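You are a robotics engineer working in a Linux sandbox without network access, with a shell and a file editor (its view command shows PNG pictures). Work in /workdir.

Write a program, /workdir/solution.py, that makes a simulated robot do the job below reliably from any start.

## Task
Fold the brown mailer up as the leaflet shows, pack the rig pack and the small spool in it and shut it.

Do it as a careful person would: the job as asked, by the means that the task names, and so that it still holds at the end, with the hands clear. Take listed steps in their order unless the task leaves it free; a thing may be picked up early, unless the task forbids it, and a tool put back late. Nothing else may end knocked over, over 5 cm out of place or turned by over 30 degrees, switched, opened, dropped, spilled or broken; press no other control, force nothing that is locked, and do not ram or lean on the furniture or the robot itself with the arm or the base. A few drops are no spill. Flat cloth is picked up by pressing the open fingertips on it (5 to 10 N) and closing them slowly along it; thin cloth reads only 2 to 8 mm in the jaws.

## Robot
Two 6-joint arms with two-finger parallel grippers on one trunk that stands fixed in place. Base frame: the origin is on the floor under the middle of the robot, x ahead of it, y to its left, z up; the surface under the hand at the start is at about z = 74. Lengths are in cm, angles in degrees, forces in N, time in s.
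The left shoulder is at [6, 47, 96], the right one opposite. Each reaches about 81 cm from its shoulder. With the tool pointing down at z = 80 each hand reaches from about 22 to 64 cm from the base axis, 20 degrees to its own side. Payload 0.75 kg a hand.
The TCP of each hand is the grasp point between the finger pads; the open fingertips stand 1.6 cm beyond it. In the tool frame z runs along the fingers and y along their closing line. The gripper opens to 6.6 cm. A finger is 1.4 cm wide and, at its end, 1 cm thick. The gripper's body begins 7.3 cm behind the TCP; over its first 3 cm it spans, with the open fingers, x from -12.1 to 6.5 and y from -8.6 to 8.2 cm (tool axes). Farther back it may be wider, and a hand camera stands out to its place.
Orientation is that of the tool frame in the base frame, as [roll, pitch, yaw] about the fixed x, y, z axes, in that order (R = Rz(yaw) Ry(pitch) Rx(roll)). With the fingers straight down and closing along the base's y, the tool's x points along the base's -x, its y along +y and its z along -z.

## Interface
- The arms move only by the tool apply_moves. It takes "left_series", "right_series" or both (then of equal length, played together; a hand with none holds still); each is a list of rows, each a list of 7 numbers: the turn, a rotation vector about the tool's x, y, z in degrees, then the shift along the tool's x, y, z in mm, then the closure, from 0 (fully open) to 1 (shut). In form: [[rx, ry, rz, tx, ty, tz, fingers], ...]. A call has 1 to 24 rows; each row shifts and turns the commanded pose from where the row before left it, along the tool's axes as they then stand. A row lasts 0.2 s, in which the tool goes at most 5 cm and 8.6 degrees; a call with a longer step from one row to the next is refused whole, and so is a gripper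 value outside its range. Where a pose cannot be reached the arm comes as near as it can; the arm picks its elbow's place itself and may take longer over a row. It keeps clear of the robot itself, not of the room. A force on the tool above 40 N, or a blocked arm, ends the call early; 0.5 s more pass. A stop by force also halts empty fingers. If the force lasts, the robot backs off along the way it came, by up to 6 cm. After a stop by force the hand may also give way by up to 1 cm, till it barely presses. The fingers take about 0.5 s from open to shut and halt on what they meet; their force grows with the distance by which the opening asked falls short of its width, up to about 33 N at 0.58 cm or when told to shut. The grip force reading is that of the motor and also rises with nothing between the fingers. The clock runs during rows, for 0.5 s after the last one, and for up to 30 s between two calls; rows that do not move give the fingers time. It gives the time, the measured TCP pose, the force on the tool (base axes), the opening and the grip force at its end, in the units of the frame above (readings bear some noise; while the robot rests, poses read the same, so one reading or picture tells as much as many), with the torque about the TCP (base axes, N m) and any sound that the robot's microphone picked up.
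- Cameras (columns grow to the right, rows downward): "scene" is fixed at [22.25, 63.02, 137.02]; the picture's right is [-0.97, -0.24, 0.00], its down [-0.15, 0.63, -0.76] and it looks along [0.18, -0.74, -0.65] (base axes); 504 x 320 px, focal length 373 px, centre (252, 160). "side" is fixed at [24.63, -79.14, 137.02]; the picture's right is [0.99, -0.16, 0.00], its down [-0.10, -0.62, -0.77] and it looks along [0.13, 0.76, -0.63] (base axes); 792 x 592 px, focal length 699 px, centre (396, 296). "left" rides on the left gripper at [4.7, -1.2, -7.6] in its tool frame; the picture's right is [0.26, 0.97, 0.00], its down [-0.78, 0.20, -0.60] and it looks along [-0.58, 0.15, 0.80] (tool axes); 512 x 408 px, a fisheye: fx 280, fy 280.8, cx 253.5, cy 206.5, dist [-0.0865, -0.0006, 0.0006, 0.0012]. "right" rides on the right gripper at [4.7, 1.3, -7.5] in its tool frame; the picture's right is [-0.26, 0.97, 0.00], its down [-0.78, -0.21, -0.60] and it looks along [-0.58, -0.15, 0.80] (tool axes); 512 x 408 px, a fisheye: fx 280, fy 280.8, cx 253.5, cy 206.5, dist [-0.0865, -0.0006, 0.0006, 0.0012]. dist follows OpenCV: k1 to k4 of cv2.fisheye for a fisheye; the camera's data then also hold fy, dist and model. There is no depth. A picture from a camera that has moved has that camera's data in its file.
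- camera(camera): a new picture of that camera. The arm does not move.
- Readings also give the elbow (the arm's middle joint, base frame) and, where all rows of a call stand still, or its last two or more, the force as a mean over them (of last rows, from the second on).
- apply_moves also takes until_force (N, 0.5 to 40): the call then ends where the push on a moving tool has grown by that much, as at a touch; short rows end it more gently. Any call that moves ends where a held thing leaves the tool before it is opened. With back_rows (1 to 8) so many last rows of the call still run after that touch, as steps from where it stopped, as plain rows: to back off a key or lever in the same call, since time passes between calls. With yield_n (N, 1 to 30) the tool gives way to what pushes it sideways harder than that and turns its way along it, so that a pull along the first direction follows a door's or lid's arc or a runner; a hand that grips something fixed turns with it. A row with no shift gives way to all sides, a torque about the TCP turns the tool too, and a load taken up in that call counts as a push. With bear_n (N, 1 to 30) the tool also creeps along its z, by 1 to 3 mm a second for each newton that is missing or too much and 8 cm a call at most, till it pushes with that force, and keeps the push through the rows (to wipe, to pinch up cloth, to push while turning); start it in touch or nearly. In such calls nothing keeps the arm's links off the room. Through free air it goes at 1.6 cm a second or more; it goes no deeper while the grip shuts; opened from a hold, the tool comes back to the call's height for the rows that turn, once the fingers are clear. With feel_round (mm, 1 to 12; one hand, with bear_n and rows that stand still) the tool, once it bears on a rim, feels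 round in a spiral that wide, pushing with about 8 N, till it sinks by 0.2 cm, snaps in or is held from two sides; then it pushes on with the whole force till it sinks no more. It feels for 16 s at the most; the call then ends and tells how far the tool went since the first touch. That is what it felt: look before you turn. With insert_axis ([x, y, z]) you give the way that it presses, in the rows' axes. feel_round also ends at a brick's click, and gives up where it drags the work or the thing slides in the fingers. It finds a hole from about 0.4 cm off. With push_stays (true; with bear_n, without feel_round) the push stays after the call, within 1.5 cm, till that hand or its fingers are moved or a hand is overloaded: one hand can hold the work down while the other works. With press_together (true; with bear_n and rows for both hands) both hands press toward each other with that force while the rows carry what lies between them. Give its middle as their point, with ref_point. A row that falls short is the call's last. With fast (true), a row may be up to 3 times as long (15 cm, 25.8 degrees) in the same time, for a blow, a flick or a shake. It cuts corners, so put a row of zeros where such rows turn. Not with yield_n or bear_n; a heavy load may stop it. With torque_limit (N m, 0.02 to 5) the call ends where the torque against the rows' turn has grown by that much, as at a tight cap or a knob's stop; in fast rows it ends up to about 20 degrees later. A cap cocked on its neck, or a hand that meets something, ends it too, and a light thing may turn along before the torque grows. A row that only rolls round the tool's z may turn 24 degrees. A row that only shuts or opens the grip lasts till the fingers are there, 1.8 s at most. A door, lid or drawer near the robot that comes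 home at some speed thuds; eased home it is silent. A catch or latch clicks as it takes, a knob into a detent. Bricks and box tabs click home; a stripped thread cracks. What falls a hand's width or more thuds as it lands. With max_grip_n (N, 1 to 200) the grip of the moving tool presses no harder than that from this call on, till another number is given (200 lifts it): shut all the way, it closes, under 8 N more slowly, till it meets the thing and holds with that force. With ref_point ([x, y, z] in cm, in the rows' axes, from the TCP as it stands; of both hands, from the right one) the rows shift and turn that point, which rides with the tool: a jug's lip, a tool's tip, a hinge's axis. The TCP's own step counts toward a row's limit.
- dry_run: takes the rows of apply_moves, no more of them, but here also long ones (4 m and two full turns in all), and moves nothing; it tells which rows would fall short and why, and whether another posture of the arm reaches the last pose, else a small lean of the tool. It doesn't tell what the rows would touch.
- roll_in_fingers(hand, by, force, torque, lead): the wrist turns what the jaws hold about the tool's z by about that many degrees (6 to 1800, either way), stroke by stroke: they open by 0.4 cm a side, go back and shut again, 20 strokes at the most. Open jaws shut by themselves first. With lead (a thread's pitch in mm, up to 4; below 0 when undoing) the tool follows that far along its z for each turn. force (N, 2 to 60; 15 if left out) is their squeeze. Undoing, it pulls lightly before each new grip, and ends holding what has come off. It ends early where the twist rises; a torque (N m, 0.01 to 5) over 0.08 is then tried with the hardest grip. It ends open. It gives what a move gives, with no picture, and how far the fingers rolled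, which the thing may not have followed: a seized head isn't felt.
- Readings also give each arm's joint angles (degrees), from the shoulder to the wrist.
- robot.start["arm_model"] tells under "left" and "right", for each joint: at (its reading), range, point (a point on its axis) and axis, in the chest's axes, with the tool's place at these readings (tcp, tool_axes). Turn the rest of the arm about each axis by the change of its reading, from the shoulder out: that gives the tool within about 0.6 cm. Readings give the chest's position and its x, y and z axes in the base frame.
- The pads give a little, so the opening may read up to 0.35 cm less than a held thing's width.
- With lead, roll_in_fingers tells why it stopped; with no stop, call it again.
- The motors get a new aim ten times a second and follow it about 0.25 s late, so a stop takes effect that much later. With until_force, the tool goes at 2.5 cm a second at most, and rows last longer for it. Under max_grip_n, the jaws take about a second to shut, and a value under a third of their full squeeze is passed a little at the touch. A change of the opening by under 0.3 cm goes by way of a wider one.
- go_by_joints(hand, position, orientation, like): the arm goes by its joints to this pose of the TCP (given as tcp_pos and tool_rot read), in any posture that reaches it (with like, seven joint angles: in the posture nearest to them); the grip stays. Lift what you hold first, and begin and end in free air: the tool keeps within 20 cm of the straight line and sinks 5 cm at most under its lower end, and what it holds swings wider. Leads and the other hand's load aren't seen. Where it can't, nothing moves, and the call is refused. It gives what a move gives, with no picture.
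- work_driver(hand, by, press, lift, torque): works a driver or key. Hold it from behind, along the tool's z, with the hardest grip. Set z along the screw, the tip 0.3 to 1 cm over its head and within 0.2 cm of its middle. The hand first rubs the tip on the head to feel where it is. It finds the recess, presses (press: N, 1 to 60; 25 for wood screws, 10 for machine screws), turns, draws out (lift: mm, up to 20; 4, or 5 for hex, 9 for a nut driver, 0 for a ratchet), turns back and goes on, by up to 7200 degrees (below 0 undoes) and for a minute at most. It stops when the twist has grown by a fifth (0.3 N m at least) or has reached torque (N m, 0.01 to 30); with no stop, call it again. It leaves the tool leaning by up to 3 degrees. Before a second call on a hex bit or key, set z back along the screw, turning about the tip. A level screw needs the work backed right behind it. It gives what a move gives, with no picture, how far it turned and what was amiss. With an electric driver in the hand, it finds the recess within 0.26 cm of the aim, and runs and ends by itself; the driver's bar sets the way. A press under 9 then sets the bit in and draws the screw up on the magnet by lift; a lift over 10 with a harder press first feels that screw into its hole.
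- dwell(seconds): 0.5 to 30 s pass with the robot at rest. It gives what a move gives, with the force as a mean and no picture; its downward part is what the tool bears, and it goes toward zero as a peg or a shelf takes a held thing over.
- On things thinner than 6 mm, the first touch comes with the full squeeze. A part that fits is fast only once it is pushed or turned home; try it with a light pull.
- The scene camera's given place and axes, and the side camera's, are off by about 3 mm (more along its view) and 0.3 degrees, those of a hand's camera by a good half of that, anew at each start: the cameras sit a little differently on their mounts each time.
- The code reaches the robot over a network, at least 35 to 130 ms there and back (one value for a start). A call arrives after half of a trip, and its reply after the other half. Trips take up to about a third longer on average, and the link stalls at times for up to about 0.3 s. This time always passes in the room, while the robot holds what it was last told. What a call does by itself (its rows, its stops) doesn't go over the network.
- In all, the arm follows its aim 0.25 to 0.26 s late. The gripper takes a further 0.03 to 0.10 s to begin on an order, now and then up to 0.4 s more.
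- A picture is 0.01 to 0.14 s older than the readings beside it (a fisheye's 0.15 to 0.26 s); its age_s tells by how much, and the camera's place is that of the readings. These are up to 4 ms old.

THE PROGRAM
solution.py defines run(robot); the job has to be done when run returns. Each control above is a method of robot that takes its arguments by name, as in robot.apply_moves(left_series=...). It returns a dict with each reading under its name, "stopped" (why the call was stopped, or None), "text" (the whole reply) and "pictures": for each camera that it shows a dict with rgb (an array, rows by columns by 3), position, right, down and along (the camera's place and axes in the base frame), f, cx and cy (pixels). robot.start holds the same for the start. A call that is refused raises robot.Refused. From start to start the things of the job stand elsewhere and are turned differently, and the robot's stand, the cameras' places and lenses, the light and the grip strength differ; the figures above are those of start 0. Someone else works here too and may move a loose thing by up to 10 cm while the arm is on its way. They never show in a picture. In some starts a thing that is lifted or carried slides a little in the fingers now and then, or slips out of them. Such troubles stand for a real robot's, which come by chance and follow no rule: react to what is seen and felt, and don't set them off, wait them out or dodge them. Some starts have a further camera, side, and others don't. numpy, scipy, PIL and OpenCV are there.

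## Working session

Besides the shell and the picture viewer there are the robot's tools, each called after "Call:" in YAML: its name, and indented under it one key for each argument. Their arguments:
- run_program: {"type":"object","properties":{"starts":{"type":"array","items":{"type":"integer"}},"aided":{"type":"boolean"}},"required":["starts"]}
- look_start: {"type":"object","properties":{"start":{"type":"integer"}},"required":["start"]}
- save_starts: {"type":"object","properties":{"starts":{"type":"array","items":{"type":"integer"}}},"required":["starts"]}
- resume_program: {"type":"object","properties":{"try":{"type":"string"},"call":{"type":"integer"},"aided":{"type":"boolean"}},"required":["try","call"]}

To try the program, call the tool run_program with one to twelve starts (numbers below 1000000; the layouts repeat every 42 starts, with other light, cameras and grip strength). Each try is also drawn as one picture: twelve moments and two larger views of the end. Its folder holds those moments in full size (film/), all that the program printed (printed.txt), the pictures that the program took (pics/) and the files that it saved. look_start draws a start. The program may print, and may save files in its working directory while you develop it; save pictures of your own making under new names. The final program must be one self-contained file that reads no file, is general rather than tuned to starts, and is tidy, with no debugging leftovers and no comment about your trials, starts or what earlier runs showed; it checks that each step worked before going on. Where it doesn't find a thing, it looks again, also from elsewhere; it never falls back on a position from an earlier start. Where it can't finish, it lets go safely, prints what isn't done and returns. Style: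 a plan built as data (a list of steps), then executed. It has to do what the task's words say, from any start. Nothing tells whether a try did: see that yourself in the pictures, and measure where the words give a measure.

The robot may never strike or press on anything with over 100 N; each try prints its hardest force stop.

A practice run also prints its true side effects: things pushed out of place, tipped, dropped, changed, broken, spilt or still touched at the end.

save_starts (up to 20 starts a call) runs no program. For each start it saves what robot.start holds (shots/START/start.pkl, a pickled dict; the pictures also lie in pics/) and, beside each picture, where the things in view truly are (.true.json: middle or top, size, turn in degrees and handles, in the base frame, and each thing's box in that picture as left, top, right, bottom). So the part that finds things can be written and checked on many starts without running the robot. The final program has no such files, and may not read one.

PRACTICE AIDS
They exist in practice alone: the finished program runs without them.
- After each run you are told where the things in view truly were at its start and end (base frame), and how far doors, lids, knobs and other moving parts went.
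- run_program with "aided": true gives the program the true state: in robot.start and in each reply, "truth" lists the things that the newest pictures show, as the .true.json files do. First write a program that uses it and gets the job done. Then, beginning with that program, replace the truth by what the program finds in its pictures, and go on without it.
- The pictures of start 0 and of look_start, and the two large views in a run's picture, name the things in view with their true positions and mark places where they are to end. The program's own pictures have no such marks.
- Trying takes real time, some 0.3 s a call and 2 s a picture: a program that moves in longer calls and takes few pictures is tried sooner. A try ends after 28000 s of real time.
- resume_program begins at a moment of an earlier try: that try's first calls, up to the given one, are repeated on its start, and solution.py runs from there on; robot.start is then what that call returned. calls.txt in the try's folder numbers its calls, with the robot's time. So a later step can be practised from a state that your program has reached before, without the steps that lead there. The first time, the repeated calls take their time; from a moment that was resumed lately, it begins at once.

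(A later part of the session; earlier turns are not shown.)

```bash
cd /workdir; sed -n 470,960p mailer.py
```

```text
        return np.hypot(np.maximum(beyond(flat, chosen), 0), np.maximum(abs(flat[..., 2]) - CARD / 2, 0)).min()

    def contains(self, point):
        return (abs((point - self.origin) @ self.R - [0, 0, 2]) < [7, 4, 2]).all()

    def apart(self, other):
        """How far the mailer's ends lie from those of another state."""
        return length(self.pose[:2] - other.pose[:2]) + abs(wrap(self.pose[2] - other.pose[2])) / 5

    def toward(self, *states, count=None):
        """Close states from this one through the given ones."""
        out = []
        for a, b in zip((self,) + states, states):
            move, change = b.pose - a.pose, {name: b[name] - a[name] for name in a.angles}
            n = count or int(max(length(move[:2]) / 1.5, abs(move[2]) / 4, max(map(abs, change.values())) / 5)) + 1
            out += [Box(a.pose + move * part, {name: a[name] + change[name] * part for name in change})
                    for part in np.arange(1, n + 1) / n]
        return out


def skin(a, b, step):
    """Points on the solid between two rectangles (x0, x1, y0, y1, z)."""
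    layers, points = np.linspace(a, b, int(abs(b[4] - a[4]) / step) + 2), []
    for i, (x0, x1, y0, y1, z) in enumerate(layers):
        xs, ys = (np.linspace(lo, hi, int((hi - lo) / step) + 2) for lo, hi in ((x0, x1), (y0, y1)))
        points += [(x, y, z) for x, y in product(xs, ys) if i in (0, len(layers) - 1) or x in (x0, x1) or y in (y0, y1)]
    return np.array(points)


BODY = np.vstack([skin((-2, 2, -7.6, 7.6, -9.4), (-2, 2, -7.6, 7.6, -11.6), 1.4),
                  skin((-3, 3, -2.6, 2.6, -11.6), (-3, 3, -2.6, 2.6, -24), 2.2),
                  skin((3.5, 6.3, -2.3, 2.3, -9), (3.5, 6.6, -2.3, 2.3, -12), 1.6),
                  skin((-10.9, -10.2, -2.3, 2.3, -10), (-12.1, -6, -2.3, 2.3, -12.2), 1.6),
                  skin((-12.1, -3, -2.3, 2.3, -12.6), (-7, -3, -2.3, 2.3, -16.3), 2)])
FINGER = np.vstack([skin((-.67, .67, 0, .85, 0), (-2.4, 2.4, 0, 2.2, -6.3), .9),
                    skin((-2.4, 2.4, 0, 2.3, -7), (-2.2, 2.2, 0, 2.5, -9), 1.3)])
SHUT_FINGERS = np.vstack([FINGER, FINGER * [1, -1, 1]])


def hand_points(p, R, gap, without=-1):
    """Points on the hand, without so much of the fingers' ends."""
    finger = FINGER[FINGER[:, 2] < -without] + [0, gap / 2, 0]
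    return np.vstack([BODY, finger, finger * [1, -1, 1]]) @ R.T + p


def forearm_points(arm, q):
    _, points, _ = chain(arm.name, q + arm.errors[:6])
    return np.linspace(points[3], points[2], 14) + arm.errors[6:9]


def off_stand(points):
    """How far the points keep from the robot's own stand."""
    return np.maximum(points[:, 0] - 18, points[:, 2] - 83.7).min()


def lowest(R, gap=0):
    """How far the fingertips' lowest corner lies under their middle."""
    return .67 * abs(R[2, 0]) + (.8 + gap / 2) * abs(R[2, 1])


def touching(box, name, at, R, off=0, fingers=SHUT_FINGERS):
    """The place from which fingers touch a panel's outer face near a point."""
    flat = fingers @ R.T @ box.panel(name)[0] + [*at, 0]
    over = beyond(flat, PANELS.index(name)) < 0
    return box.on(name, *at, -CARD / 2 - off - flat[over, 2].max())


def behind(edge, inward, up, slope, depth, R, gap=0, off=0):
    """The place from which the leading fingertip touches a sloping plane from behind,
    at some depth under an edge that lies in that plane."""
    normal, along = inward * sind(slope) + up * cosd(slope), cross(inward, up)
    across = R[:, 1] * np.sign(R[:, 1] @ inward + 1e-9)
    corners = [across * y + R[:, 0] * x for y in (gap / 2 + .85, gap / 2 if gap else -.85) for x in (-.67, .67)]
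    corner = max(corners, key=lambda c: c @ normal)
    return edge - depth * (up * sind(slope) - inward * cosd(slope)) - off * normal - corner + (corner @ along) * along


# ---------------------------------------------------------------- seeing

COARSE = 4      # pixels to a cell of the coarse picture


def edge_samples(step=.6):
    """Points along the panels' edges: panel, place, direction, and the hinge that lies there."""
    samples = []
    for index, (name, points) in enumerate(OUTLINES.items()):
        near = [hinge for hinge, (parent, _, _) in HINGES.items() if name in (hinge, parent)]
        for a, b in zip(points, np.roll(points, -1, 0)):
            n = int(length(b - a) / step)
            for p in a + (b - a) * (np.arange(n)[:, None] + .5) / max(n, 1):
                in_notch = abs(p[0]) < 1.3 and p[1] < -10.9
                in_tab = abs(p[0]) > 20.9 and abs(p[1]) < 1.2
                hinges = [h for h in near if abs((p - HINGES[h][1]) @ HINGES[h][2]) < .01]
                if n > 1 and not in_notch and not in_tab:
                    samples.append((index, [*p, 0], [*unit(b - a), 0], PANELS.index((hinges or ['base'])[0])))
    return map(np.array, zip(*samples))


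def turns_with(panel, hinge):
    return panel == hinge or panel != 'base' and turns_with(HINGES[panel][0], hinge)


EDGE_PANEL, EDGE_POINT, EDGE_WAY, EDGE_HINGE = edge_samples()
TURNS_WITH = {hinge: np.array([turns_with(panel, hinge) for panel in PANELS]) for hinge in HINGES}


def robot_balls(arm):
    """Balls (x, y, z, radius) that cover an arm."""
    p, R = arm.pose(arm.q)
    finger = [(0, side * (arm.width / 2 + y), z, radius) for side in (-1, 1) for y, z, radius in
              ((.2, -.3, .6), (.4, -1.2, .9), (.6, -2.4, 1.3), (.9, -3.8, 1.8), (1.2, -5.6, 2.4), (1.3, -8, 2.6))]
    body = [(0, y, -10.5, 2.8) for y in (-6.5, -3.2, 0, 3.2, 6.5)] + [(0, 0, z, 4.2) for z in (-14, -18, -22)]
    balls = np.array(finger + body + [(5, 0, -10.5, 2.8), (-9.5, 0, -12.5, 3.6), (-5, 0, -14, 3)])
    _, points, _ = chain(arm.name, arm.q)
    links = np.vstack([forearm_points(arm, arm.q), np.linspace(points[1], points[2], 8)])
    return np.vstack([np.c_[balls[:, :3] @ R.T + p, balls[:, 3]], np.c_[links, np.full(len(links), 5.)]])


class Camera:
    """A camera's lens, the errors of its given place, and the table's colour as it sees it."""
    DOUBT = np.array([.4, .4, .4, .3, .3, .3])

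    def __init__(self, picture, arm=None):
        self.arm, self.errors = arm, arm.errors if arm else np.zeros(6)
        self.centre = np.array([picture['cx'], picture['cy']])
        self.focal = np.array([picture['f'], picture.get('fy', picture['f'])])
        self.bend = picture['dist'] if picture.get('model') == 'fisheye' else None
        self.table, self.table_share = np.array([105, 112, 115], np.float32), 20
        self.height, self.width = picture['rgb'].shape[:2]
        cells = np.stack(np.meshgrid(np.arange(self.width // COARSE), np.arange(self.height // COARSE)), -1)
        self.rays = self.rays_at(cells * COARSE + (COARSE - 1) / 2).astype(np.float32)

    def radius(self, angle):
        if self.bend is None:
            return np.tan(np.minimum(angle, 1.4))
        return angle * np.polyval([*self.bend[::-1], 1], angle**2)

    def pixels(self, points):
        off = length(points[..., :2]) + 1e-9
        radius = self.radius(np.minimum(np.arctan2(off, points[..., 2]), 1.7))
        return self.centre + self.focal * points[..., :2] * (radius / off)[..., None]

    def rays_at(self, pixels):
        flat, angles = (pixels - self.centre) / self.focal, np.linspace(0, 1.4, 400)
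        angle = np.interp(length(flat), self.radius(angles), angles)[..., None]
        return np.concatenate([unit(flat) * np.sin(angle), np.cos(angle)], -1)


@dataclass
class Place:
    """Where a camera is. Its errors are reckoned as a shift and a turn about the pivot."""
    position: np.ndarray
    axes: np.ndarray
    pivot: np.ndarray

    def carried(self, R, shift):
        return Place(R @ self.position + shift, R @ self.axes, R @ self.pivot + shift)

    def off(self, offset):
        R = turn(offset[3:])
        return self.carried(R, self.pivot - R @ self.pivot + offset[:3])

    def offset_to(self, other):
        R = other.axes @ self.axes.T
        return np.r_[other.position + R @ (self.pivot - self.position) - self.pivot, turn_of(R)]


class View:
    """One picture, sorted into card, background and robot."""

    def __init__(self, picture, camera, arms):
        self.camera, self.q = camera, camera.arm and camera.arm.q
        self.given = Place(np.array(picture['position']), np.array([picture[k] for k in ('right', 'down', 'along')]).T,
                           np.array(picture['position']))
        self.place = self.reckoned(camera.errors)
        self.rgb = cv2.GaussianBlur(picture['rgb'].astype(np.float32), (0, 0), .8)
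        balls = np.vstack([robot_balls(arm) for arm in arms])
        toward = balls[:, :3] - self.place.position
        nearness = np.sqrt(np.maximum(length(toward)**2 - balls[:, 3]**2, 1))
        ahead = length(toward) > balls[:, 3] + .5
        self.hidden = (self.rays() @ (toward / nearness[:, None])[ahead].T.astype(np.float32) > 1).any(-1)
        self.coarse = cv2.resize(self.rgb, self.hidden.shape[::-1], interpolation=cv2.INTER_AREA)
        self.note_table()
        self.brown, self.light = self.tones(self.rgb)
        brown, light = self.tones(self.coarse)
        self.evidence = np.where(brown > .07, 1, -(light > -.55).astype(np.float32)) * ~self.hidden

    def reckoned(self, errors):
        """The camera's place, if these are the errors of its arm or mount."""
        arm = self.camera.arm
        if not arm:
            return replace(self.given.off(errors), pivot=np.array([36, 14, TABLE]))
        (p0, R0), (p1, R1) = arm.pose(self.q, np.zeros(12)), arm.pose(self.q, errors)
        R = R1 @ R0.T
        return replace(self.given.carried(R, p1 - R @ p0 + R1 @ errors[9:]), pivot=p1)

    def rays(self):
        return self.camera.rays @ self.place.axes.T.astype(np.float32)

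    def landing(self, rays, z=TABLE):
        return self.place.position + rays * ((z - self.place.position[2]) / np.minimum(rays[..., 2:], -1e-3))

    def pixels(self, points):
        return self.camera.pixels((points - self.place.position) @ self.place.axes)

    def coarse_at(self, image, points, outside=0):
        cells = (self.pixels(points) - (COARSE - 1) / 2) / COARSE
        return ndimage.map_coordinates(image, [cells[..., 1], cells[..., 0]], order=1, cval=outside)

    def note_table(self):
        """The table is the coolest grey of which there is much."""
        x, y, _ = np.moveaxis(self.landing(self.rays()), -1, 0)
        colours = self.coarse[(abs(x - 42) < 17) & (abs(y - 8) < 32) & ~self.hidden]
        if len(colours) < 50:
            colours = self.coarse.reshape(-1, 3)
        colours = colours[colours.sum(1) >= .5 * np.percentile(colours.sum(1), 70)]
        warmth = (colours[:, 0] - colours[:, 2]) / (colours.sum(1) + 1)
        table = colours[(abs(warmth - np.percentile(warmth, 15)) < .03) & (abs(warmth + .025) < .075)]
        if len(table) > self.camera.table_share:
            self.camera.table, self.camera.table_share = np.median(table, 0), len(table)

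    def tones(self, rgb):
        """Brownness and log brightness, both 0 on the table."""
        rgb = rgb / self.camera.table
        total = rgb.sum(-1)
        return (rgb[..., 0] - rgb[..., 2]) / (total + .15), np.log(total / 3 + .03)

    def no_card_at(self, points):
        """The share of the points in view at which there is no card."""
        points = points[self.coarse_at(self.hidden.astype(np.float32), points, 1) < .3]
        return (self.coarse_at(self.evidence, points) < .5).sum() / max(len(points), 5)

    def edges(self, box, reach):
        """Look for the mailer's visible edges within reach of where they should be."""
        R, shift = box.frames
        folded = np.array([name == 'base' or abs(box[name]) > 25 for name in PANELS])[EDGE_HINGE]
        panel, flat, flat_way = EDGE_PANEL[folded], EDGE_POINT[folded], EDGE_WAY[folded]
        place = lambda vectors: np.einsum('nij,nj->ni', R[panel], vectors)
        way, eye = place(flat_way), self.place.position
        out = unit(np.cross(way, place(flat) + shift[panel] - eye))
        out *= np.sign((out * np.cross(way, R[panel, :, 2])).sum(1))[:, None]
        flat = flat + EZ * CARD / 2 * np.sign((out * R[panel, :, 2]).sum(1))[:, None]
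        points = place(flat) + shift[panel]

        eye_flat = np.einsum('pi,pij->pj', eye - shift, R)[:, None]
        covered, backed = False, False
        for off in (-.15, .3):
            seen = (points + off * out - shift[:, None]) @ R
            part = eye_flat[..., 2] / (eye_flat[..., 2] - seen[..., 2] + 1e-9)
            hit = (part > 0) & (beyond(eye_flat + part[..., None] * (seen - eye_flat)) < .05)
            hit[panel, np.arange(len(panel))] = False
            covered, backed = covered | (hit & (part < 1) & (abs(seen[..., 2]) > .2)).any(0), hit.any(0)
        clear = self.coarse_at(self.hidden.astype(np.float32), points, 1) < .3
        keep = clear & ~covered & (length(np.cross(way, unit(points - eye))) > .25)
        panel, flat, points, way, out, backed = (a[keep] for a in (panel, flat, points, way, out, backed))

        pixel = self.pixels(points)
        along, across = ((self.pixels(points + .05 * v) - pixel) / .05 for v in (way, out))
        across -= unit(along) * (across * unit(along)).sum(1)[:, None]
        scale = length(across)
        span = np.maximum(reach, 2.5 / scale)
        steps = np.arange(-23, 24) * np.maximum(span / 20, .5 / scale)[:, None]
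        spots = pixel[:, None] + steps[..., None] * across[:, None] + np.array([-.2, 0, .2])[:, None, None, None] * along[:, None]
        brown, light = (ndimage.map_coordinates(image, [spots[..., 1], spots[..., 0]], order=1, cval=none).mean(0)
                        for image, none in ((self.brown, 0), (self.light, -3)))
        steps, inner, outer = steps[:, 3:-3], np.s_[:, :-6], np.s_[:, 6:]
        rim = (brown[inner] - brown[outer]) / .06 * (light[outer] > -.6) * (brown[outer] < .09)
        fold = np.minimum(abs(light[inner] - light[outer]) / .1, 4) * (np.minimum(brown[inner], brown[outer]) > .04)
        strength = np.where(backed[:, None], fold, rim) * (abs(steps) <= span[:, None])
        best = (strength * (1 - .4 * (steps / span[:, None])**2)).argmax(1)[:, None]
        peak = np.take_along_axis(strength, best, 1)
        weight = np.maximum(strength - .6 * peak, 0) * (abs(np.arange(41) - best) <= 5) + 1e-9
        miss = (weight * steps).sum(1) / weight.sum(1)
        dark = (light[:, 17:30].min(1) < -.6) & (brown[:, 17:30].min(1) < .03)
        normal = unit(np.cross(way, points + miss[:, None] * out - eye)) @ self.place.axes
        spread = np.hypot(.6 / scale, np.where(backed, .12, .05))
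        return Edges(panel, flat, normal, spread, miss, peak[:, 0] > 1, backed, dark)


@dataclass
class Edges:
    panel: np.ndarray
    flat: np.ndarray        # the sample's place in the flat blank
    normal: np.ndarray      # of the plane through the camera in which the edge was found
    spread: np.ndarray
    miss: np.ndarray
    found: np.ndarray
    backed: np.ndarray      # there is card behind it
    dark: np.ndarray        # too dark to tell

    def tally(self):
        """Points for the edges that are where they should be, and the count of those that are and aren't."""
        right = self.found & (abs(self.miss) < 2.2 * self.spread)
        wrong = ~right & ~self.dark
        rim = ~self.backed
        return np.array([np.where(rim, right - 1. * wrong, .6 * right - .3 * wrong).sum(),
                         (right & rim).sum(), (wrong & rim).sum()])


@dataclass
class Fit:
    box: Box
    places: list
    spread: np.ndarray
    score: float
    right: int
    wrong: int

    @property
    def good(self):
        return self.right > 25 and self.right > 1.5 * self.wrong

    @property
    def likely(self):
        """Where an arm hides most of the mailer, many edges are looked for in vain."""
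        return self.good or self.right > max(60, .6 * self.wrong)

    @property
    def possible(self):
        return all(self.box['top' + side] > -20 and self.box['inner' + side] > -60 for side in SIDE)


POSE = ['x', 'y', 'yaw']


def changed(box, names, change):
    change = dict(zip(names, change))
    return Box(box.pose + [change.pop(name, 0) for name in POSE],
               {**box.angles, **{name: box[name] + by for name, by in change.items()}})


def slopes(box, names, panel, points):
    """How points of the mailer move with each of the named quantities."""
    out, local = [], (points - box.origin) @ box.R
    for name in names:
        if name in HINGES:
            parent, at, (dx, dy) = HINGES[name]
            axis = np.radians(box.panel(parent)[0] @ [dy, -dx, 0])
            out.append(np.cross(axis, points - box.on(parent, *at)) * TURNS_WITH[name][panel, None])
        else:
            near = changed(box, [name], [.01])
            out.append((local @ near.R.T + near.origin - points) / .01)
    return np.reshape(out, (len(names), len(points), 3))


def fit(box, views, doubt, view_doubts, reaches):
    """Bring the mailer's edges onto those in the views. The doubts tell what may change, and how far."""
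    names, places = list(doubt), [view.place for view in views]
    prior = 1 / np.concatenate([list(doubt.values()), *view_doubts])**2
    x, now = np.zeros(len(prior)), box
    blocks = [slice(len(names) + 6 * i, len(names) + 6 * i + 6) for i in range(len(views))]
    for reach in reaches:
        found = [view.edges(now, reach) for view in views]
        for _ in range(3):
            information, pull, (R, shift) = np.diag(prior), -prior * x, now.frames
            for view, edges, block in zip(views, found, blocks):
                points = np.einsum('nij,nj->ni', R[edges.panel], edges.flat) + shift[edges.panel]
                normal = edges.normal @ view.place.axes.T
                miss = (normal * (points - view.place.position)).sum(1)
                J = np.zeros((len(miss), len(x)))
                J[:, :len(names)] = (slopes(now, names, edges.panel, points) * normal).sum(-1).T
                J[:, block] = -np.c_[normal, np.radians(np.cross(points - view.place.pivot, normal))]
                spread = np.maximum(edges.spread, reach / 7)
                weight = .3 * edges.found / spread**2 / (1 + (miss / spread / 1.8)**2)
                information, pull = information + J.T * weight @ J, pull - J.T @ (weight * miss)
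            x += np.linalg.solve(information, pull)
            now = changed(box, names, x)
            for view, place, block in zip(views, places, blocks):
                view.place = place.off(x[block])
    tally = sum(view.edges(now, .45).tally() for view in views)
    result = Fit(now, [view.place for view in views], np.linalg.inv(information), tally[0] - prior @ x**2 / 2, *tally[1:])
    for view, place in zip(views, places):
        view.place = place
    return result


def search(box, views, span, swing, count=3):
    """The poses near the given one at which the mailer best covers brown and only brown."""
    flat = Box((0, 0, 0), box.angles)
    R, shift = flat.frames
    inward = np.cross(EZ, EDGE_WAY)
    inside, around = ((np.einsum('nij,nj->ni', R[EDGE_PANEL], EDGE_POINT + off * inward) + shift[EDGE_PANEL])[::5]
                      for off in (1, -2))
    around = around[(around[:, 2] < TABLE + .5) & (np.array([flat.distance(p[None]) for p in around]) > 1.5)]
    points, sign = np.vstack([inside, around]), np.r_[np.ones(len(inside)), -np.ones(len(around))]
    points = points - TABLE * EZ
    reach, layers = span + 29, np.arange(int(points[:, 2].max()) + 2)
    steps = np.arange(-reach, reach + 1)
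    grid = np.stack(np.meshgrid(box.pose[0] + steps, box.pose[1] + steps, TABLE + layers, indexing='ij'), -1)
    evidence = np.lib.stride_tricks.sliding_window_view(sum(view.coarse_at(view.evidence, grid) for view in views),
                                                        (2 * span + 1,) * 2, (0, 1))
    yaws = box.pose[2] + np.arange(-swing, swing + .1, 4)
    cells = [np.rint(points @ turn(EZ * yaw).T + [29, 29, 0]).astype(int) for yaw in yaws]
    scores = np.array([np.tensordot(sign, evidence[tuple(cell.T)], 1) for cell in cells])
    peaks = np.argwhere(scores == ndimage.maximum_filter(scores, 7))
    best = sorted(peaks, key=lambda i: -scores[tuple(i)])[:count]
    return [box.moved([box.pose[0] + x - span, box.pose[1] + y - span, yaws[yaw]]) for yaw, x, y in best]


class Eyes:
    """The cameras, their calibration on the flat blank, and the looks at the mailer."""

    def __init__(self, rig):
        self.rig, self.shots = rig, []
        self.cameras = {name: Camera(picture, rig.arms.get(name)) for name, picture in rig.robot.start['pictures'].items()}
        self.fixed = [name for name in self.cameras if name not in rig.arms]

    def view(self, name, picture=None):
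        return View(picture or self.rig.picture(name), self.cameras[name], self.rig.arms.values())

    def forget(self):
        self.shots.clear()
        for camera in self.cameras.values():
            camera.errors[:] = 0

    @staticmethod
    def settle(views):
        for view in views:
            view.place = view.reckoned(view.camera.errors)

    @staticmethod
    def find_blank(views):
        doubts = [[1.5, 1.5, 1, 4, 4, 4] if view.camera.arm else [.5, .5, .5, .3, .3, .3] for view in views]
        fits = [fit(box, views, dict(x=3, y=3, yaw=6), doubts, (3, 2, 1.2, .7, .4))
                for box in search(Box((38, 15, -90)), views, 21, 180)]
        return max(fits, key=lambda found: found.score)

    def sight(self, view, blank):
        """Note where the flat blank says that this view's camera is."""
        fits, reckoned = [], view.place
        for seen in [blank] + (search(blank, [view], 6, 12, 1) if view.camera.arm else []):
            R = blank.R @ seen.R.T
            view.place = reckoned.carried(R, blank.origin - R @ seen.origin)
            doubt = [3, 3, 3, 8, 8, 8] if view.camera.arm else [2, 2, .5, .4, .4, 2]
            fits.append(fit(blank, [view], {}, [doubt], (2.5, 1.8, 1.2, .7, .4, .3)))
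        best = max(fits, key=lambda found: found.score)
        view.place = best.places[0] if best.good else reckoned
        if best.good:
            self.shots.append((view, best.places[0].carried(blank.R.T, -blank.R.T @ blank.origin), best.spread))
        return best.good

    def calibrate(self, blank, cameras):
        """Fit the cameras' and arms' errors to the sightings; with several cameras also the blank's pose."""
        errors = [camera.errors for camera in cameras]
        doubt = np.concatenate([[3, 3, 5] if len(cameras) > 1 else [1e-3] * 3] + [(c.arm or c).DOUBT for c in cameras])
        ends = np.cumsum([3] + [len(e) for e in errors])
        shots = [(view, seen, cameras.index(view.camera), np.linalg.inv(np.linalg.cholesky(
            spread + np.diag([.1] * 3 + [.3] * 3 if view.camera.arm else [.03] * 6)**2)))
            for view, seen, spread in self.shots if view.camera in cameras]

        def misses(x):
            box, parts = Box(blank.pose + x[:3]), np.split(x, ends)[1:]
            return np.concatenate([weight @ view.reckoned(parts[i]).offset_to(seen.carried(box.R, box.origin))
                                   for view, seen, i, weight in shots] + [x / doubt])
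        x = np.concatenate([NOTHING] + errors)
        for loss in ('soft_l1', 'cauchy'):
            x = least_squares(misses, x, loss=loss, f_scale=2, x_scale=doubt, ftol=1e-4).x
        for own, part in zip(errors, np.split(x, ends)[1:]):
            own[:] = part
        return Box(blank.pose + x[:3])

    @staticmethod
    def best_of(states, views, doubt, head_start=4):
        """The state that fits best. The first one is the expected one and gets a head start."""
        doubts = [[.2, .2, .2, .5, .5, .5] if view.camera.arm else [.15] * 6 for view in views]
        first = fit(states[0], views, doubt, doubts, (1.6, 1, .6, .4))
        first.score += head_start
        turned = [name for name in HINGES if abs(first.box[name] - states[0][name]) > 10]
        starts = states[1:] + [state.folded(**{name: first.box[name] for name in turned}) for state in states[1:]
                               if turned and all(state[name] == states[0][name] for name in turned)]
        others = [fit(state.moved(first.box.pose if first.good else state.pose), views, doubt, doubts, (1, .6, .4))
                  for state in starts]
        return max([first] + others, key=attrgetter('possible', 'score'))

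    def track(self, states, views, doubt, loose, odds=3):
        """The same. While the edges that fit don't outnumber the others by these odds, the mailer
        is also sought farther off, and then each of its loose hinges at other angles."""
        best = self.best_of(states, views, doubt)
        if best.right < 3 * best.wrong + 20:
            best = max([best] + [self.best_of([state.moved(guess.pose) for state in states], views, {**doubt, 'x': 2, 'y': 2, 'yaw': 5})
                                 for guess in search(states[0], views, 13, 40)], key=attrgetter('score'))
        for name in loose:
            if best.right < odds * best.wrong + 20:
                others = [best.box.folded(**{name: best.box[name] + by}) for by in (-42, -28, -14, 14, 28, 42)]
                best = self.best_of([best.box] + others, views, {**doubt, name: 8}, 25)
        return best


class Table:
    """What stands on the table: the boards, which are low and lie to the right, and the leaflet, which leans away."""
    CORNER, CELL, CELLS = np.array([10., -50]), .5, (160, 220)
```

```bash
cd /workdir; sed -n 1060,1470p mailer.py
```

```text
        if share < .55:
            return None
        on_board = view.coarse_at(view.evidence, place[:3] - THICK / 2 * EZ + 4.3 * AROUND).sum() > 0
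        return place if level or on_board else self.match(view, rays, TABLE)[1]


PACK, SPOOL = Item('rig pack', 5., False, .16, -1.9), Item('small spool', 5.4, True, .08, 3.7)


# ---------------------------------------------------------------- getting there

def ranked(first, *others, cost=.2):
    """Keys, each with the room that it must gain to be taken: the later in the first list, the more."""
    return {(choice, *rest): cost * rank for rank, choice in enumerate(first) for rest in product(*others)}


@dataclass
class Grip:
    """A hold on the mailer, with the hand's pose for any state of it."""
    name: str
    pose: callable
    gap: float = 2.8
    back: float = 7
    after: dict = field(default_factory=dict)       # the angles that hinges spring to when the hold ends
    leave: callable = None                          # the ways by which it ends, where opening the hand won't do
    key: tuple = ()                                 # the variant of the move that made it


class Hands:
    """Keeps track of the mailer, picks the variant of a move that leaves most room, and gets there."""

    def __init__(self, robot):
        self.rig = Rig(robot)
        self.eyes = Eyes(self.rig)
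        self.left, self.right = self.rig.arms['left'], self.rig.arms['right']
        self.go, self.wait = self.rig.go, self.rig.wait
        self.box, self.others, self.table, self.grips = Box((38, 15, -90)), [], None, {}
        self.settled = {}       # the angles of hinges that are fast

    def hand(self, side):
        return self.left if side == 'L' else self.right

    def other(self, arm):
        return self.right if arm is self.left else self.left

    def obstacle(self, arm):
        return cKDTree(hand_points(*arm.pose(arm.want), arm.gap)[::2]), cKDTree(forearm_points(arm, arm.want))

    def room(self, arm, q, way, obstacle, but=()):
        """The least distance from the arm to anything, and to what. Card that cuts the hand counts as less than none."""
        (p, R), box, gap = arm.pose(q), way.box or self.box, way.gap
        hand, whole, forearm = hand_points(p, R, gap, way.touch), hand_points(p, R, gap), forearm_points(arm, q)
        as_read = hand_points(*arm.pose(q, np.zeros(12)), gap) if off_stand(whole) < 4 else whole
        card = min(box.distance(hand, but), box.distance(whole, set(PANELS) - set(way.shun)) if way.shun else 9)
        apart = min(tree.query(points, distance_upper_bound=14)[0].min() - 1.5 - 3.5 * (i + j)
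                    for i, tree in enumerate(obstacle) for j, points in enumerate((hand[::2], forearm)))
        return min((min(card, 3 * card - .8), 'the mailer'), (apart, 'the other arm'),
                   ((hand if way.touch > 2 else whole)[:, 2].min() - TABLE, 'the table'),
                   (min(off_stand(whole), off_stand(as_read)), 'the stand'),
                   (self.table.room(hand if 'boards' in but else whole) if self.table else 9, 'the things around'))

    @staticmethod
    def postures(arm, ways, flip):
        out = [None]
        for way in ways:
            q = arm.posture(way.p, way.R, out[-1])
            if q is None:
                return None
            out.append(flipped(q + arm.errors[:6]) - arm.errors[:6] if flip and len(out) == 1 else q)
        return np.array(out[1:])

    def choose(self, arm, plan, keys, but=(), enough=1.5):
        """The room that the best variant leaves, what limits it, its key, and its first way and posture."""
        obstacle, variants = self.obstacle(self.other(arm)), []
        for key, cost in keys.items() if isinstance(keys, dict) else product(keys, [0]):
            ways = list(arm.filled(sum(plan(*key), [])))
            for Q in (self.postures(arm, ways, flip) for flip in (False, True)):
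                if Q is not None and leeway(Q) > 0:
                    variants.append((min(leeway(Q) / 5, enough), cost + abs(Q[0] - arm.want)[3:].sum() / 2000, key, ways, Q))
        score, best = -99, (-99, 'the joints', None, None, None)
        for bound, cost, key, ways, Q in sorted(variants, key=lambda variant: variant[1] - variant[0]):
            least = bound, 'the joints'
            for way, q in zip(ways, Q):
                if least[0] - cost <= score:
                    break
                least = min(least, self.room(arm, q, way, obstacle, but))
            if least[0] - cost > score:
                score, best = least[0] - cost, (*least, key, ways[0], Q[0])
        return best

    def approach(self, arm, plan, keys, but=(), enough=1.5):
        room, limit, key, way, q = self.choose(arm, plan, keys, but, enough)
        if room < -.4:
            raise Stuck(f'the {arm.name} arm has no room for {limit}')
        self.travel(arm, q, way.gap)
        return key

    def begin(self, arm, plan, keys, but=(), enough=1.5):
        """Go to the start of a move and look again. Gives its key and its parts, planned from that look."""
        keys = keys if isinstance(keys, dict) else list(keys)
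        self.let_go(arm)
        for _ in range(3):
            before, key = self.box, self.approach(arm, plan, keys, but, enough)
            self.look()
            if self.box.apart(before) < 2:
                return key, plan(*key)
        raise Stuck('the mailer does not stay in its place')

    def travel(self, arm, q, gap=None, detours=2):
        """Go to a posture, over the mailer as high as need be."""
        gap = arm.gap if gap is None else gap
        obstacle, routes = self.obstacle(self.other(arm)), []
        room = lambda posture, opening: self.room(arm, posture, Way(gap=opening, touch=-1), obstacle)[0]
        ends = (arm.want, room(arm.want, arm.gap)), (q, room(q, gap))
        flips = min(q[4] * np.sign(arm.want[4]), abs(arm.want[4])) < 15
        wanted = lambda posture: min(2 + 3 * flips, *(there - .3 + abs(posture - end).max() / 10 for end, there in ends))
        for rise in (0, 4, 9, 15, 22, 30):
            stops = [arm.want, arm.higher(arm.want, rise), arm.higher(q, rise), q]
            legs = [np.linspace(a, b, int(max(abs(b - a) * [2, 2, 2, 1, 1, 1]) / 7) + 2)[1:]
                    for a, b in zip(stops, stops[1:])]
            routes.append((min(room(posture, opening) - wanted(posture)
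                               for leg, opening in zip(legs, (arm.gap, max(gap, arm.gap), gap)) for posture in leg), legs))
            if routes[-1][0] >= 0:
                break
        slack, legs = max(routes, key=lambda route: route[0])
        if slack < -1.5 - 3 * flips:
            if not detours:
                raise Stuck(f'the {arm.name} arm finds no free way')
            self.step_aside(arm, lambda posture: room(posture, arm.gap))
            return self.travel(arm, q, gap, detours - 1)
        if (np.vstack(legs)[:, 4] * np.sign(arm.want[4])).min() < 15:
            for leg in legs:
                self.hop(arm, leg[-1])
            legs = [], [q], [q]
        rows = [(posture, opening, NOTHING) for leg, opening in zip(legs, (arm.gap, gap, gap)) for posture in leg]
        self.rig.play({arm: rows}, free=True)
        if arm.adrift:
            self.hop(arm, arm.higher(q, 1))
            self.rig.play({arm: rows[-1:] * 2})

    def step_aside(self, arm, room):
        """Shift the hand a little, in the direction that has most room."""
        p, R = arm.pose(arm.want)

        def worth(shift):
            Q = [arm.posture(p + part * shift, R, arm.want) for part in (.15, .3, .5, .75, 1)]
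            rooms = [-99 if q is None or leeway(q) < 0 else room(q) for q in Q]
            return min(rooms) + .2 * rooms[-1]
        shifts = [7 * unit(heading(azimuth) + up * EZ) for azimuth in range(0, 360, 45) for up in (.2, 1.2)]
        self.go(arm, Way(p + max(shifts + [7 * EZ, -7 * R[:, 2]], key=worth)))

    def hop(self, arm, q, splits=2):
        if abs(q - arm.want).max() < .1:
            return
        try:
            self.rig.jump(arm, q)
        except self.rig.robot.Refused:
            if not splits:
                raise Stuck(f'the {arm.name} arm cannot change its posture') from None
            self.hop(arm, (arm.want + q) / 2, splits - 1)
            self.hop(arm, q, splits - 1)

    def park(self, arm):
        self.let_go(arm)
        q = arm.posture(np.array([41, -MIRROR[arm.name] * 40, 102.]), frame(-EZ, EY))
        if abs(q - arm.want).max() > 1:
            self.travel(arm, q)

    def holds(self, name):
        return any(grip.name == name and .05 < arm.width < 1.6 for arm, grip in self.grips.items())

    def lead(self, arm, *states, push=None, bearing=0):
        """Take the held mailer through these states, bearing down on the way and with a push at the end."""
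        self.go(arm, *[Way(*self.grips[arm].pose(state), push=-bearing * EZ) for state in self.box.toward(*states)],
                *[Way(push=-push * EZ, rows=2)] if push else [])
        self.box = states[-1]

    def suited(self, arm, plan, keys, but, states):
        """The first of the states that the other hand can hold the mailer in and that leaves this one room for a move."""
        holder, best = self.other(arm), (-99, self.box)
        box, want = self.box, holder.want
        for state in states:
            q = holder.posture(*self.grips[holder].pose(state), want)
            room = -99 if q is None else min(leeway(q) / 5, self.table.room_to_lie(state.rim()) - .3)
            if room > best[0]:
                self.box, holder.want = state, q
                best = max(best, (min(room, self.choose(arm, plan, keys, but, .8)[0]), state), key=lambda pair: pair[0])
                self.box, holder.want = box, want
            if best[0] > .6:
                break
        return best[1]

    def present(self, arm, *move):
        """The other hand brings the mailer to such a state."""
        box, state = self.box, self.suited(arm, *move)
        if box.apart(state) + abs(state['lift'] - box['lift']) > 1:
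            self.park(arm)
            self.lead(self.other(arm), box.folded(lift=max(state['lift'], box['lift'])), state)

    def let_go(self, arm):
        """Set down and release what the hand holds, and draw it back."""
        if arm not in self.grips:
            return
        grip = self.grips[arm]
        if self.holds(grip.name) and abs(self.box['tip']) > 5:
            self.lead(arm, self.box.folded(**LEVEL))
        del self.grips[arm]
        self.others += [{name: self.box[name]} for name in grip.after] + [{'lid': 2}] * (grip.name == 'wing')
        self.box = self.box.folded(**LEVEL, **grip.after)
        p, R = arm.pose(arm.want)
        ways = grip.leave(self.box) if grip.leave else [Way(gap=grip.gap, rows=3), Way(p - grip.back * R[:, 2])]
        self.go(arm, Way(push=NOTHING, rows=2), *ways, sliding=True)

    def back_off(self, arm):
        """After a move that failed: ease the hand off, open it a little and draw it back."""
        if arm in self.grips:
            return self.let_go(arm)
        p, R = arm.pose(arm.want)
        if self.box.distance(hand_points(p, R, arm.width)) < (9 if arm.adrift else 2) or p[2] < TABLE + 4:
            gap = min(arm.width + 1.2, OPEN) if arm.width > .15 else 0
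            self.go(arm, Way(p + .6 * EZ, push=NOTHING, rows=2), Way(gap=gap, rows=3), sliding=True)
            self.go(arm, Way(p + 7 * unit(EZ - R[:, 2])), sliding=True)

    def cameras_near(self):
        arms = [arm for arm in (self.left, self.right) if length(arm.pose(arm.q)[0] - self.box.at(0, 4, 4)) < 36]
        return self.eyes.fixed + [arm.name for arm in arms]

    def maybe(self, *others, **ranges):
        """Tell the next look what else a move may come to: other sets of angles, or a hinge anywhere in a range."""
        self.others = [*others] + [{name: angle} for name, (low, high) in ranges.items()
                                   for angle in np.arange(low, high + 1, 14)]

    def look(self, odds=3):
        """Fit the mailer to new pictures."""
        box = self.box.folded(**self.settled)
        others = [box.folded(**angles) for angles in self.others if max(abs(box[name] - angles[name]) for name in angles) > 7]
        doubt = {'x': 1, 'y': 1, 'yaw': 3, **{name: 3 for name in HINGES if box[name]},
                 **{name: 8 for angles in self.others for name in angles},
                 **({'tip': 2, 'rock': 3} if self.holds('wing') else {})}
        self.box, self.others = self.observe([box] + others, doubt, odds), []

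    def observe(self, states, doubt, odds):
        views = [self.eyes.view(name) for name in self.cameras_near()]
        found = self.eyes.track(states, views, doubt, [name for name in HINGES if name not in self.settled], odds)
        if not found.likely:
            raise Stuck('the mailer is not where it should be')
        return found.box

    def crowding(self, state, *poses):
        """How much too near the boards the mailer comes, in this state, as it slides through the poses."""
        rim, table = state.moved(NOTHING).rim(), self.table
        low = rim[rim[:, 2] < TABLE + 2.7]
        rooms = [table.at(table.to_board, low @ turn(EZ * pose[2]).T + [*pose[:2], 0]).min()
                 for a, b in zip(poses, poses[1:]) for pose in np.linspace(a, b, 9)[1:]]
        return np.mean(np.maximum(3 - np.array(rooms), 0)**2)

    def halfway(self, state, goal):
        """The pose by way of which the mailer slides to a goal, round the boards."""
        middle, swing = (state.pose + goal) / 2, (goal - state.pose)[2] / 2
        detours = np.array(list(product((0, -2), range(0, 9, 2), (0, swing / 2, swing))))
        return middle + min(detours, key=lambda by: self.crowding(state, state.pose, middle + by, goal) + length(by * [.1, .1, .01]))

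    def station(self, ideal, state, hand=np.array([[0, 0, 99]]), swing=20):
        """The pose nearest to the ideal one at which the mailer, in this state, is clear of everything,
        and the points of a hand that works on it are clear of the stand."""
        rim = state.moved(NOTHING).rim()
        shifts = np.array(list(product(np.arange(-8, 8.1), np.arange(-8, 12.1), np.arange(-swing, swing + 1, 4))))
        costs, best = length(shifts * [1, .8, .2]), (np.inf, None)
        for cost, pose in sorted(zip(costs, shifts + ideal), key=lambda pair: pair[0]):
            if cost > best[0]:
                break
            placed = lambda points: points @ turn(EZ * pose[2]).T + [*pose[:2], 0]
            room = min(self.table.room_to_lie(placed(rim)), off_stand(placed(hand)) + .8)
            best = min(best, (cost + 6 * max(1.5 - room, 0), pose), key=lambda pair: pair[0])
        return best[1]

# ---------------------------------------------------------------- the moves, as ways

SPINS = range(0, 360, 30)
MIDDLE = -1.5   # where along the mailer the lid is shut


def straddle_ways(box, name, along, spin, lean, top, tilt, press=19, width=None):
    """Raise a flat panel a little: one finger presses beside its hinge, the other
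    squeezes its edge, and the hand tips over about the first one."""
    hinge, azimuth, size = ((along, -5.15), 90, 5.8) if name == 'front' else ((-8.5, along), 0, 4.8)
    reach = size * cosd(box[name]) + CARD / 2 * sind(box[name])
    inset = np.clip(6.15 - reach, .45, .5 + max(box[name], 0) / 25)
    span, tight = min(OPEN, reach + inset + .9), reach + inset - .3
    inward, foot = box.R @ heading(azimuth), box.at(*hinge, 0)

    def at(angle, apart, force, gap, up=0, rows=1):
        across = inward * cosd(angle) - EZ * sind(angle)
        if angle >= 0:
            p = foot + (inset + .85) * inward + CARD * EZ - (apart / 2 + .85) * across
        else:
            p = foot + inset * inward + max(CARD, (apart + .85) * sind(-angle)) * EZ - apart / 2 * across
        return Way(p + (up + .67 * abs(sind(lean))) * EZ, box.tool(azimuth, angle, azimuth + spin, lean), gap,
                   -force * EZ, rows)
    width, gap = width or tight, tight - 1.1
    last = width - .012 * top
    return ([at(tilt - .5, span, 0, span, 1.5 + size * sind(box[name])), at(tilt - .5, span, 0, span, .6),
             at(tilt, span, press, span, rows=3)], [at(tilt, tight, press, gap, rows=2)],
            [at(tilt, tight, force, tight, rows=2) for force in (press - 17, press - 17, press - 6)],
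            [at(angle, width - .012 * angle, press, gap) for angle in np.arange(1, top + 1, 5.)],
            [at(top, last, 0, gap, .3, 2), at(top - 5, last, 0, OPEN, 1), at(0, OPEN, 0, OPEN, 1.5), at(0, OPEN, 0, OPEN, 6)])


def pinch_ways(box, first, name, at, depth, azimuth, sign, slack):
    """Fork a panel, some way in from its edge, and shut on it so that it turns to the first state."""
    p, R = first.pinch(name, at, azimuth, sign)
    edge, up, shut = at + depth * heading(azimuth)[:2], first.panel(name)[0][:, 2], []
    for state in [box] + box.toward(first):
        gap = depth * abs(np.tan(np.radians(first[name] - state[name])))
        shut.append(Way(p + state.on(name, *edge) - first.on(name, *edge) + up * gap / 2, R, gap + CARD, box=state))
    p, gap = shut[0].p, min(shut[0].gap + 2 * slack, OPEN)
    return ([Way(p - (depth + 2) * R[:, 2], R, gap), Way(p, touch=1)],
            [replace(shut[0], rows=2)] + shut[1:] + [Way(gap=0, rows=2)])


def push_ways(box, name, point, top, rest, axes, shun=()):
    """The shut fingertips push a panel over to the angle top and let it come back."""
    def at(angle, off=0):
        state, R = box.folded(**{name: angle}), axes(angle)
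        p = touching(state, name, point, R, off)
        return Way(np.r_[p[:2], max(p[2], TABLE + lowest(R) + .3)], R, 0, box=state, shun=shun)
    first, last = at(box[name], 1.2), at(rest, 1)
    return ([replace(first, p=first.p - 6 * first.R[:, 2]), first] + [at(a) for a in np.linspace(box[name], top, 14)],
            [at(a) for a in np.linspace(top, rest + 8, 6)] + [last, replace(last, p=last.p - 6 * last.R[:, 2])])


def front_ways(box, along, under, spin, aside, top, rest):
    """The shut fingertips push the front wall over from behind its upper edge, hard near the end."""
    def at(angle, off=0):
        state, tilt = box.folded(front=angle), np.interp(angle, (40, 80), (under, 10))
        R, depth = turn(-aside * box.R[:, 1]) @ box.tool(270, tilt, spin), np.interp(angle, (25, 45), (1, 1.4))
        p = behind(state.on('front', along, -10.95, -CARD / 2), box.R[:, 1], EZ, max(angle, 77 - tilt), depth, R, 0, off)
        push = unit(state.panel('front')[0][:, 2] - EZ) * np.interp(angle, (132, 150), (0, 20))
        return Way(np.r_[p[:2], max(p[2], TABLE + lowest(R) + .1)], R, 0, push, box=state)
    sweep = lambda a, b, step: [at(angle) for angle in np.linspace(a, b, int(abs(b - a) / step) + 2)]
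    first, last = at(box['front'], 1.3), at(rest, 1)
    return ([replace(first, p=first.p + 5 * EZ), first] + sweep(box['front'], top, 8),
            sweep(top, rest + 4, 10) + [last, replace(last, p=last.p + 6 * EZ)])


def recline_ways(box, azimuth, spin, top):
    """The shut fingertips bend the lid back by the end of the tuck flap."""
    def at(angle, off=0):
        state, R = box.folded(lid=angle), box.tool(azimuth, 20, spin)
        edge = state.on('tuck', -2, 26.2, CARD / 2)
        return Way(behind(edge, box.R[:, 1], EZ, 180 - box['back'] - angle, 2.6, R, 0, off), R, 0, box=state)
    first, last = at(box['lid'], 2), at(.45 * top, 1.5)
    return ([replace(first, p=first.p + 4 * EZ), first] + [at(a) for a in np.linspace(box['lid'], top, 9)],
            [at(a) for a in np.linspace(top, top / 2, 4)] + [last, replace(last, p=last.p + 4 * EZ)])


def astride(box, side, along, spin, lean, thickness=1., height=1.):
    """The hand's pose with a finger on either side of a side wall."""
    return box.at(SIDE[side] * (8.98 - thickness / 2), along, height), box.tool(0, 0, spin, lean)


def side_angles(side, outer=0, top=0, inner=0):
    return {'outer' + side: outer, 'top' + side: top, 'inner' + side: inner}


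def side_outcomes(side):
    """A side that is latched, one that has sprung half open, one that is stuck on the way, and a flap that got away."""
    return [{**side_angles(side, *flap), 'front_ear' + side: ears, 'back_ear' + side: ears} for *flap, ears in
            ((90, 79, 100, 90), (51, 54, 62, 82), (51, 37, 67, 82), (85, 48, 82, 86), (51, 54, 38, 82), (51, 54, 15, 82),
             (51, 30, 30, 82), (52, 38, -35, 82), (30, 15, 15, 82), (10, 3, 3, 82))]


def side_ways(side, along, spin, lean, raised, level, under):
    """One finger comes in below the angle under, scoops the side flap up and rolls it over; the other stays
    outside the wall. Once the flap's edge is off the finger, the mailer goes from raised to level.
    A flap that has sprung half open is first set upright by the outer finger."""
    sign = SIDE[side]
    outer, top, inner = (raised[name] for name in side_angles(side))
    # The three hinges' angles, the hand's tilt and opening, and how far under the flap's edge the finger is.
    keys = np.array([[under, top, inner, 42, 0, 1.7], [25, top + 3, inner + 3, 36, 0, 2.3],
                     [50, top + 8, inner + 8, 20, 0, 2.6], [85, top + 18, inner + 18, 12, 2.5, 2.6],
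                     [90, 45, 45, 12, 5.6, 2], [90, 55, 55, 9, 5.2, 1.7], [90, 68, 67, 3, 4, 1.7]])
    sprung = outer > 30 and top + inner > 60
    if sprung:
        keys[:5] = np.linspace([outer - 12, top, inner, 38, 6.4, 1.7], [90, top, inner, 30, 6.4, 1.7], 5)
    elif outer > 22:
        keys[:3, 0] = np.maximum(keys[:3, 0], outer + np.array([-12, 5, 15]))

    def at(t, box):
        *angles, tilt, gap, depth = (np.interp(t, range(7), column) for column in keys.T)
        state, tilt = box.folded(**side_angles(side, *angles)), tilt + box['tip']
        R = box.tool(90 - 90 * sign, tilt, spin, lean * np.clip(t - 1.4, 0, 1))
        edge = state.on('inner' + side, sign * 20.95, along, -CARD / 2)
        p = behind(edge, -sign * box.R[:, 0], box.R[:, 2], max(sum(angles), 80 - tilt), depth, R, gap + 1e-6)
        if sprung and t <= 4:
            p = state.on('outer' + side, sign * 13.1, along, -CARD / 2) + gap / 2 * R[:, 1] * np.sign(R[2, 1])
        return Way(np.r_[p[:2], max(p[2], TABLE + .9)], R, gap, step=9, box=state)
    sweep = lambda first, last, box: [at(t, box) for t in np.arange(first, last + .1, .25)]
    under, roll = at(0, raised), sweep(5 if sprung else 4.25, 6, level)
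    outside = replace(under, p=under.p + 3.5 * sign * raised.R[:, 0], step=3)
    return ([replace(outside, p=outside.p + 5 * EZ), outside, under], sweep(.25, 2.75, raised),
            [at(2.75, box) for box in raised.toward(level, count=6)], sweep(3, 4, level),
            roll + [Way(*astride(level, side, along, spin, lean, 3.8), 3.8, rows=3, box=roll[-1].box)])


def draw_out_ways(box, side, along, spin, twist):
    """The hand goes back out over a side flap and pulls it straight, which frees an edge that is caught in a finger.
    The jaws shut on the way and end open."""
    sign = SIDE[side]
    return [Way(box.at(sign * x, along, z), box.tool(90 - 90 * sign, tilt, spin, lean), gap, step=1, rows=4)
            for x, z, tilt, lean, gap in ((14, 9, 25, 0, None), (16, 7, 45, 0, 0), (16.5, 7, 45, 0, 3), (18.5, 7.5, 45, twist, 3),
```

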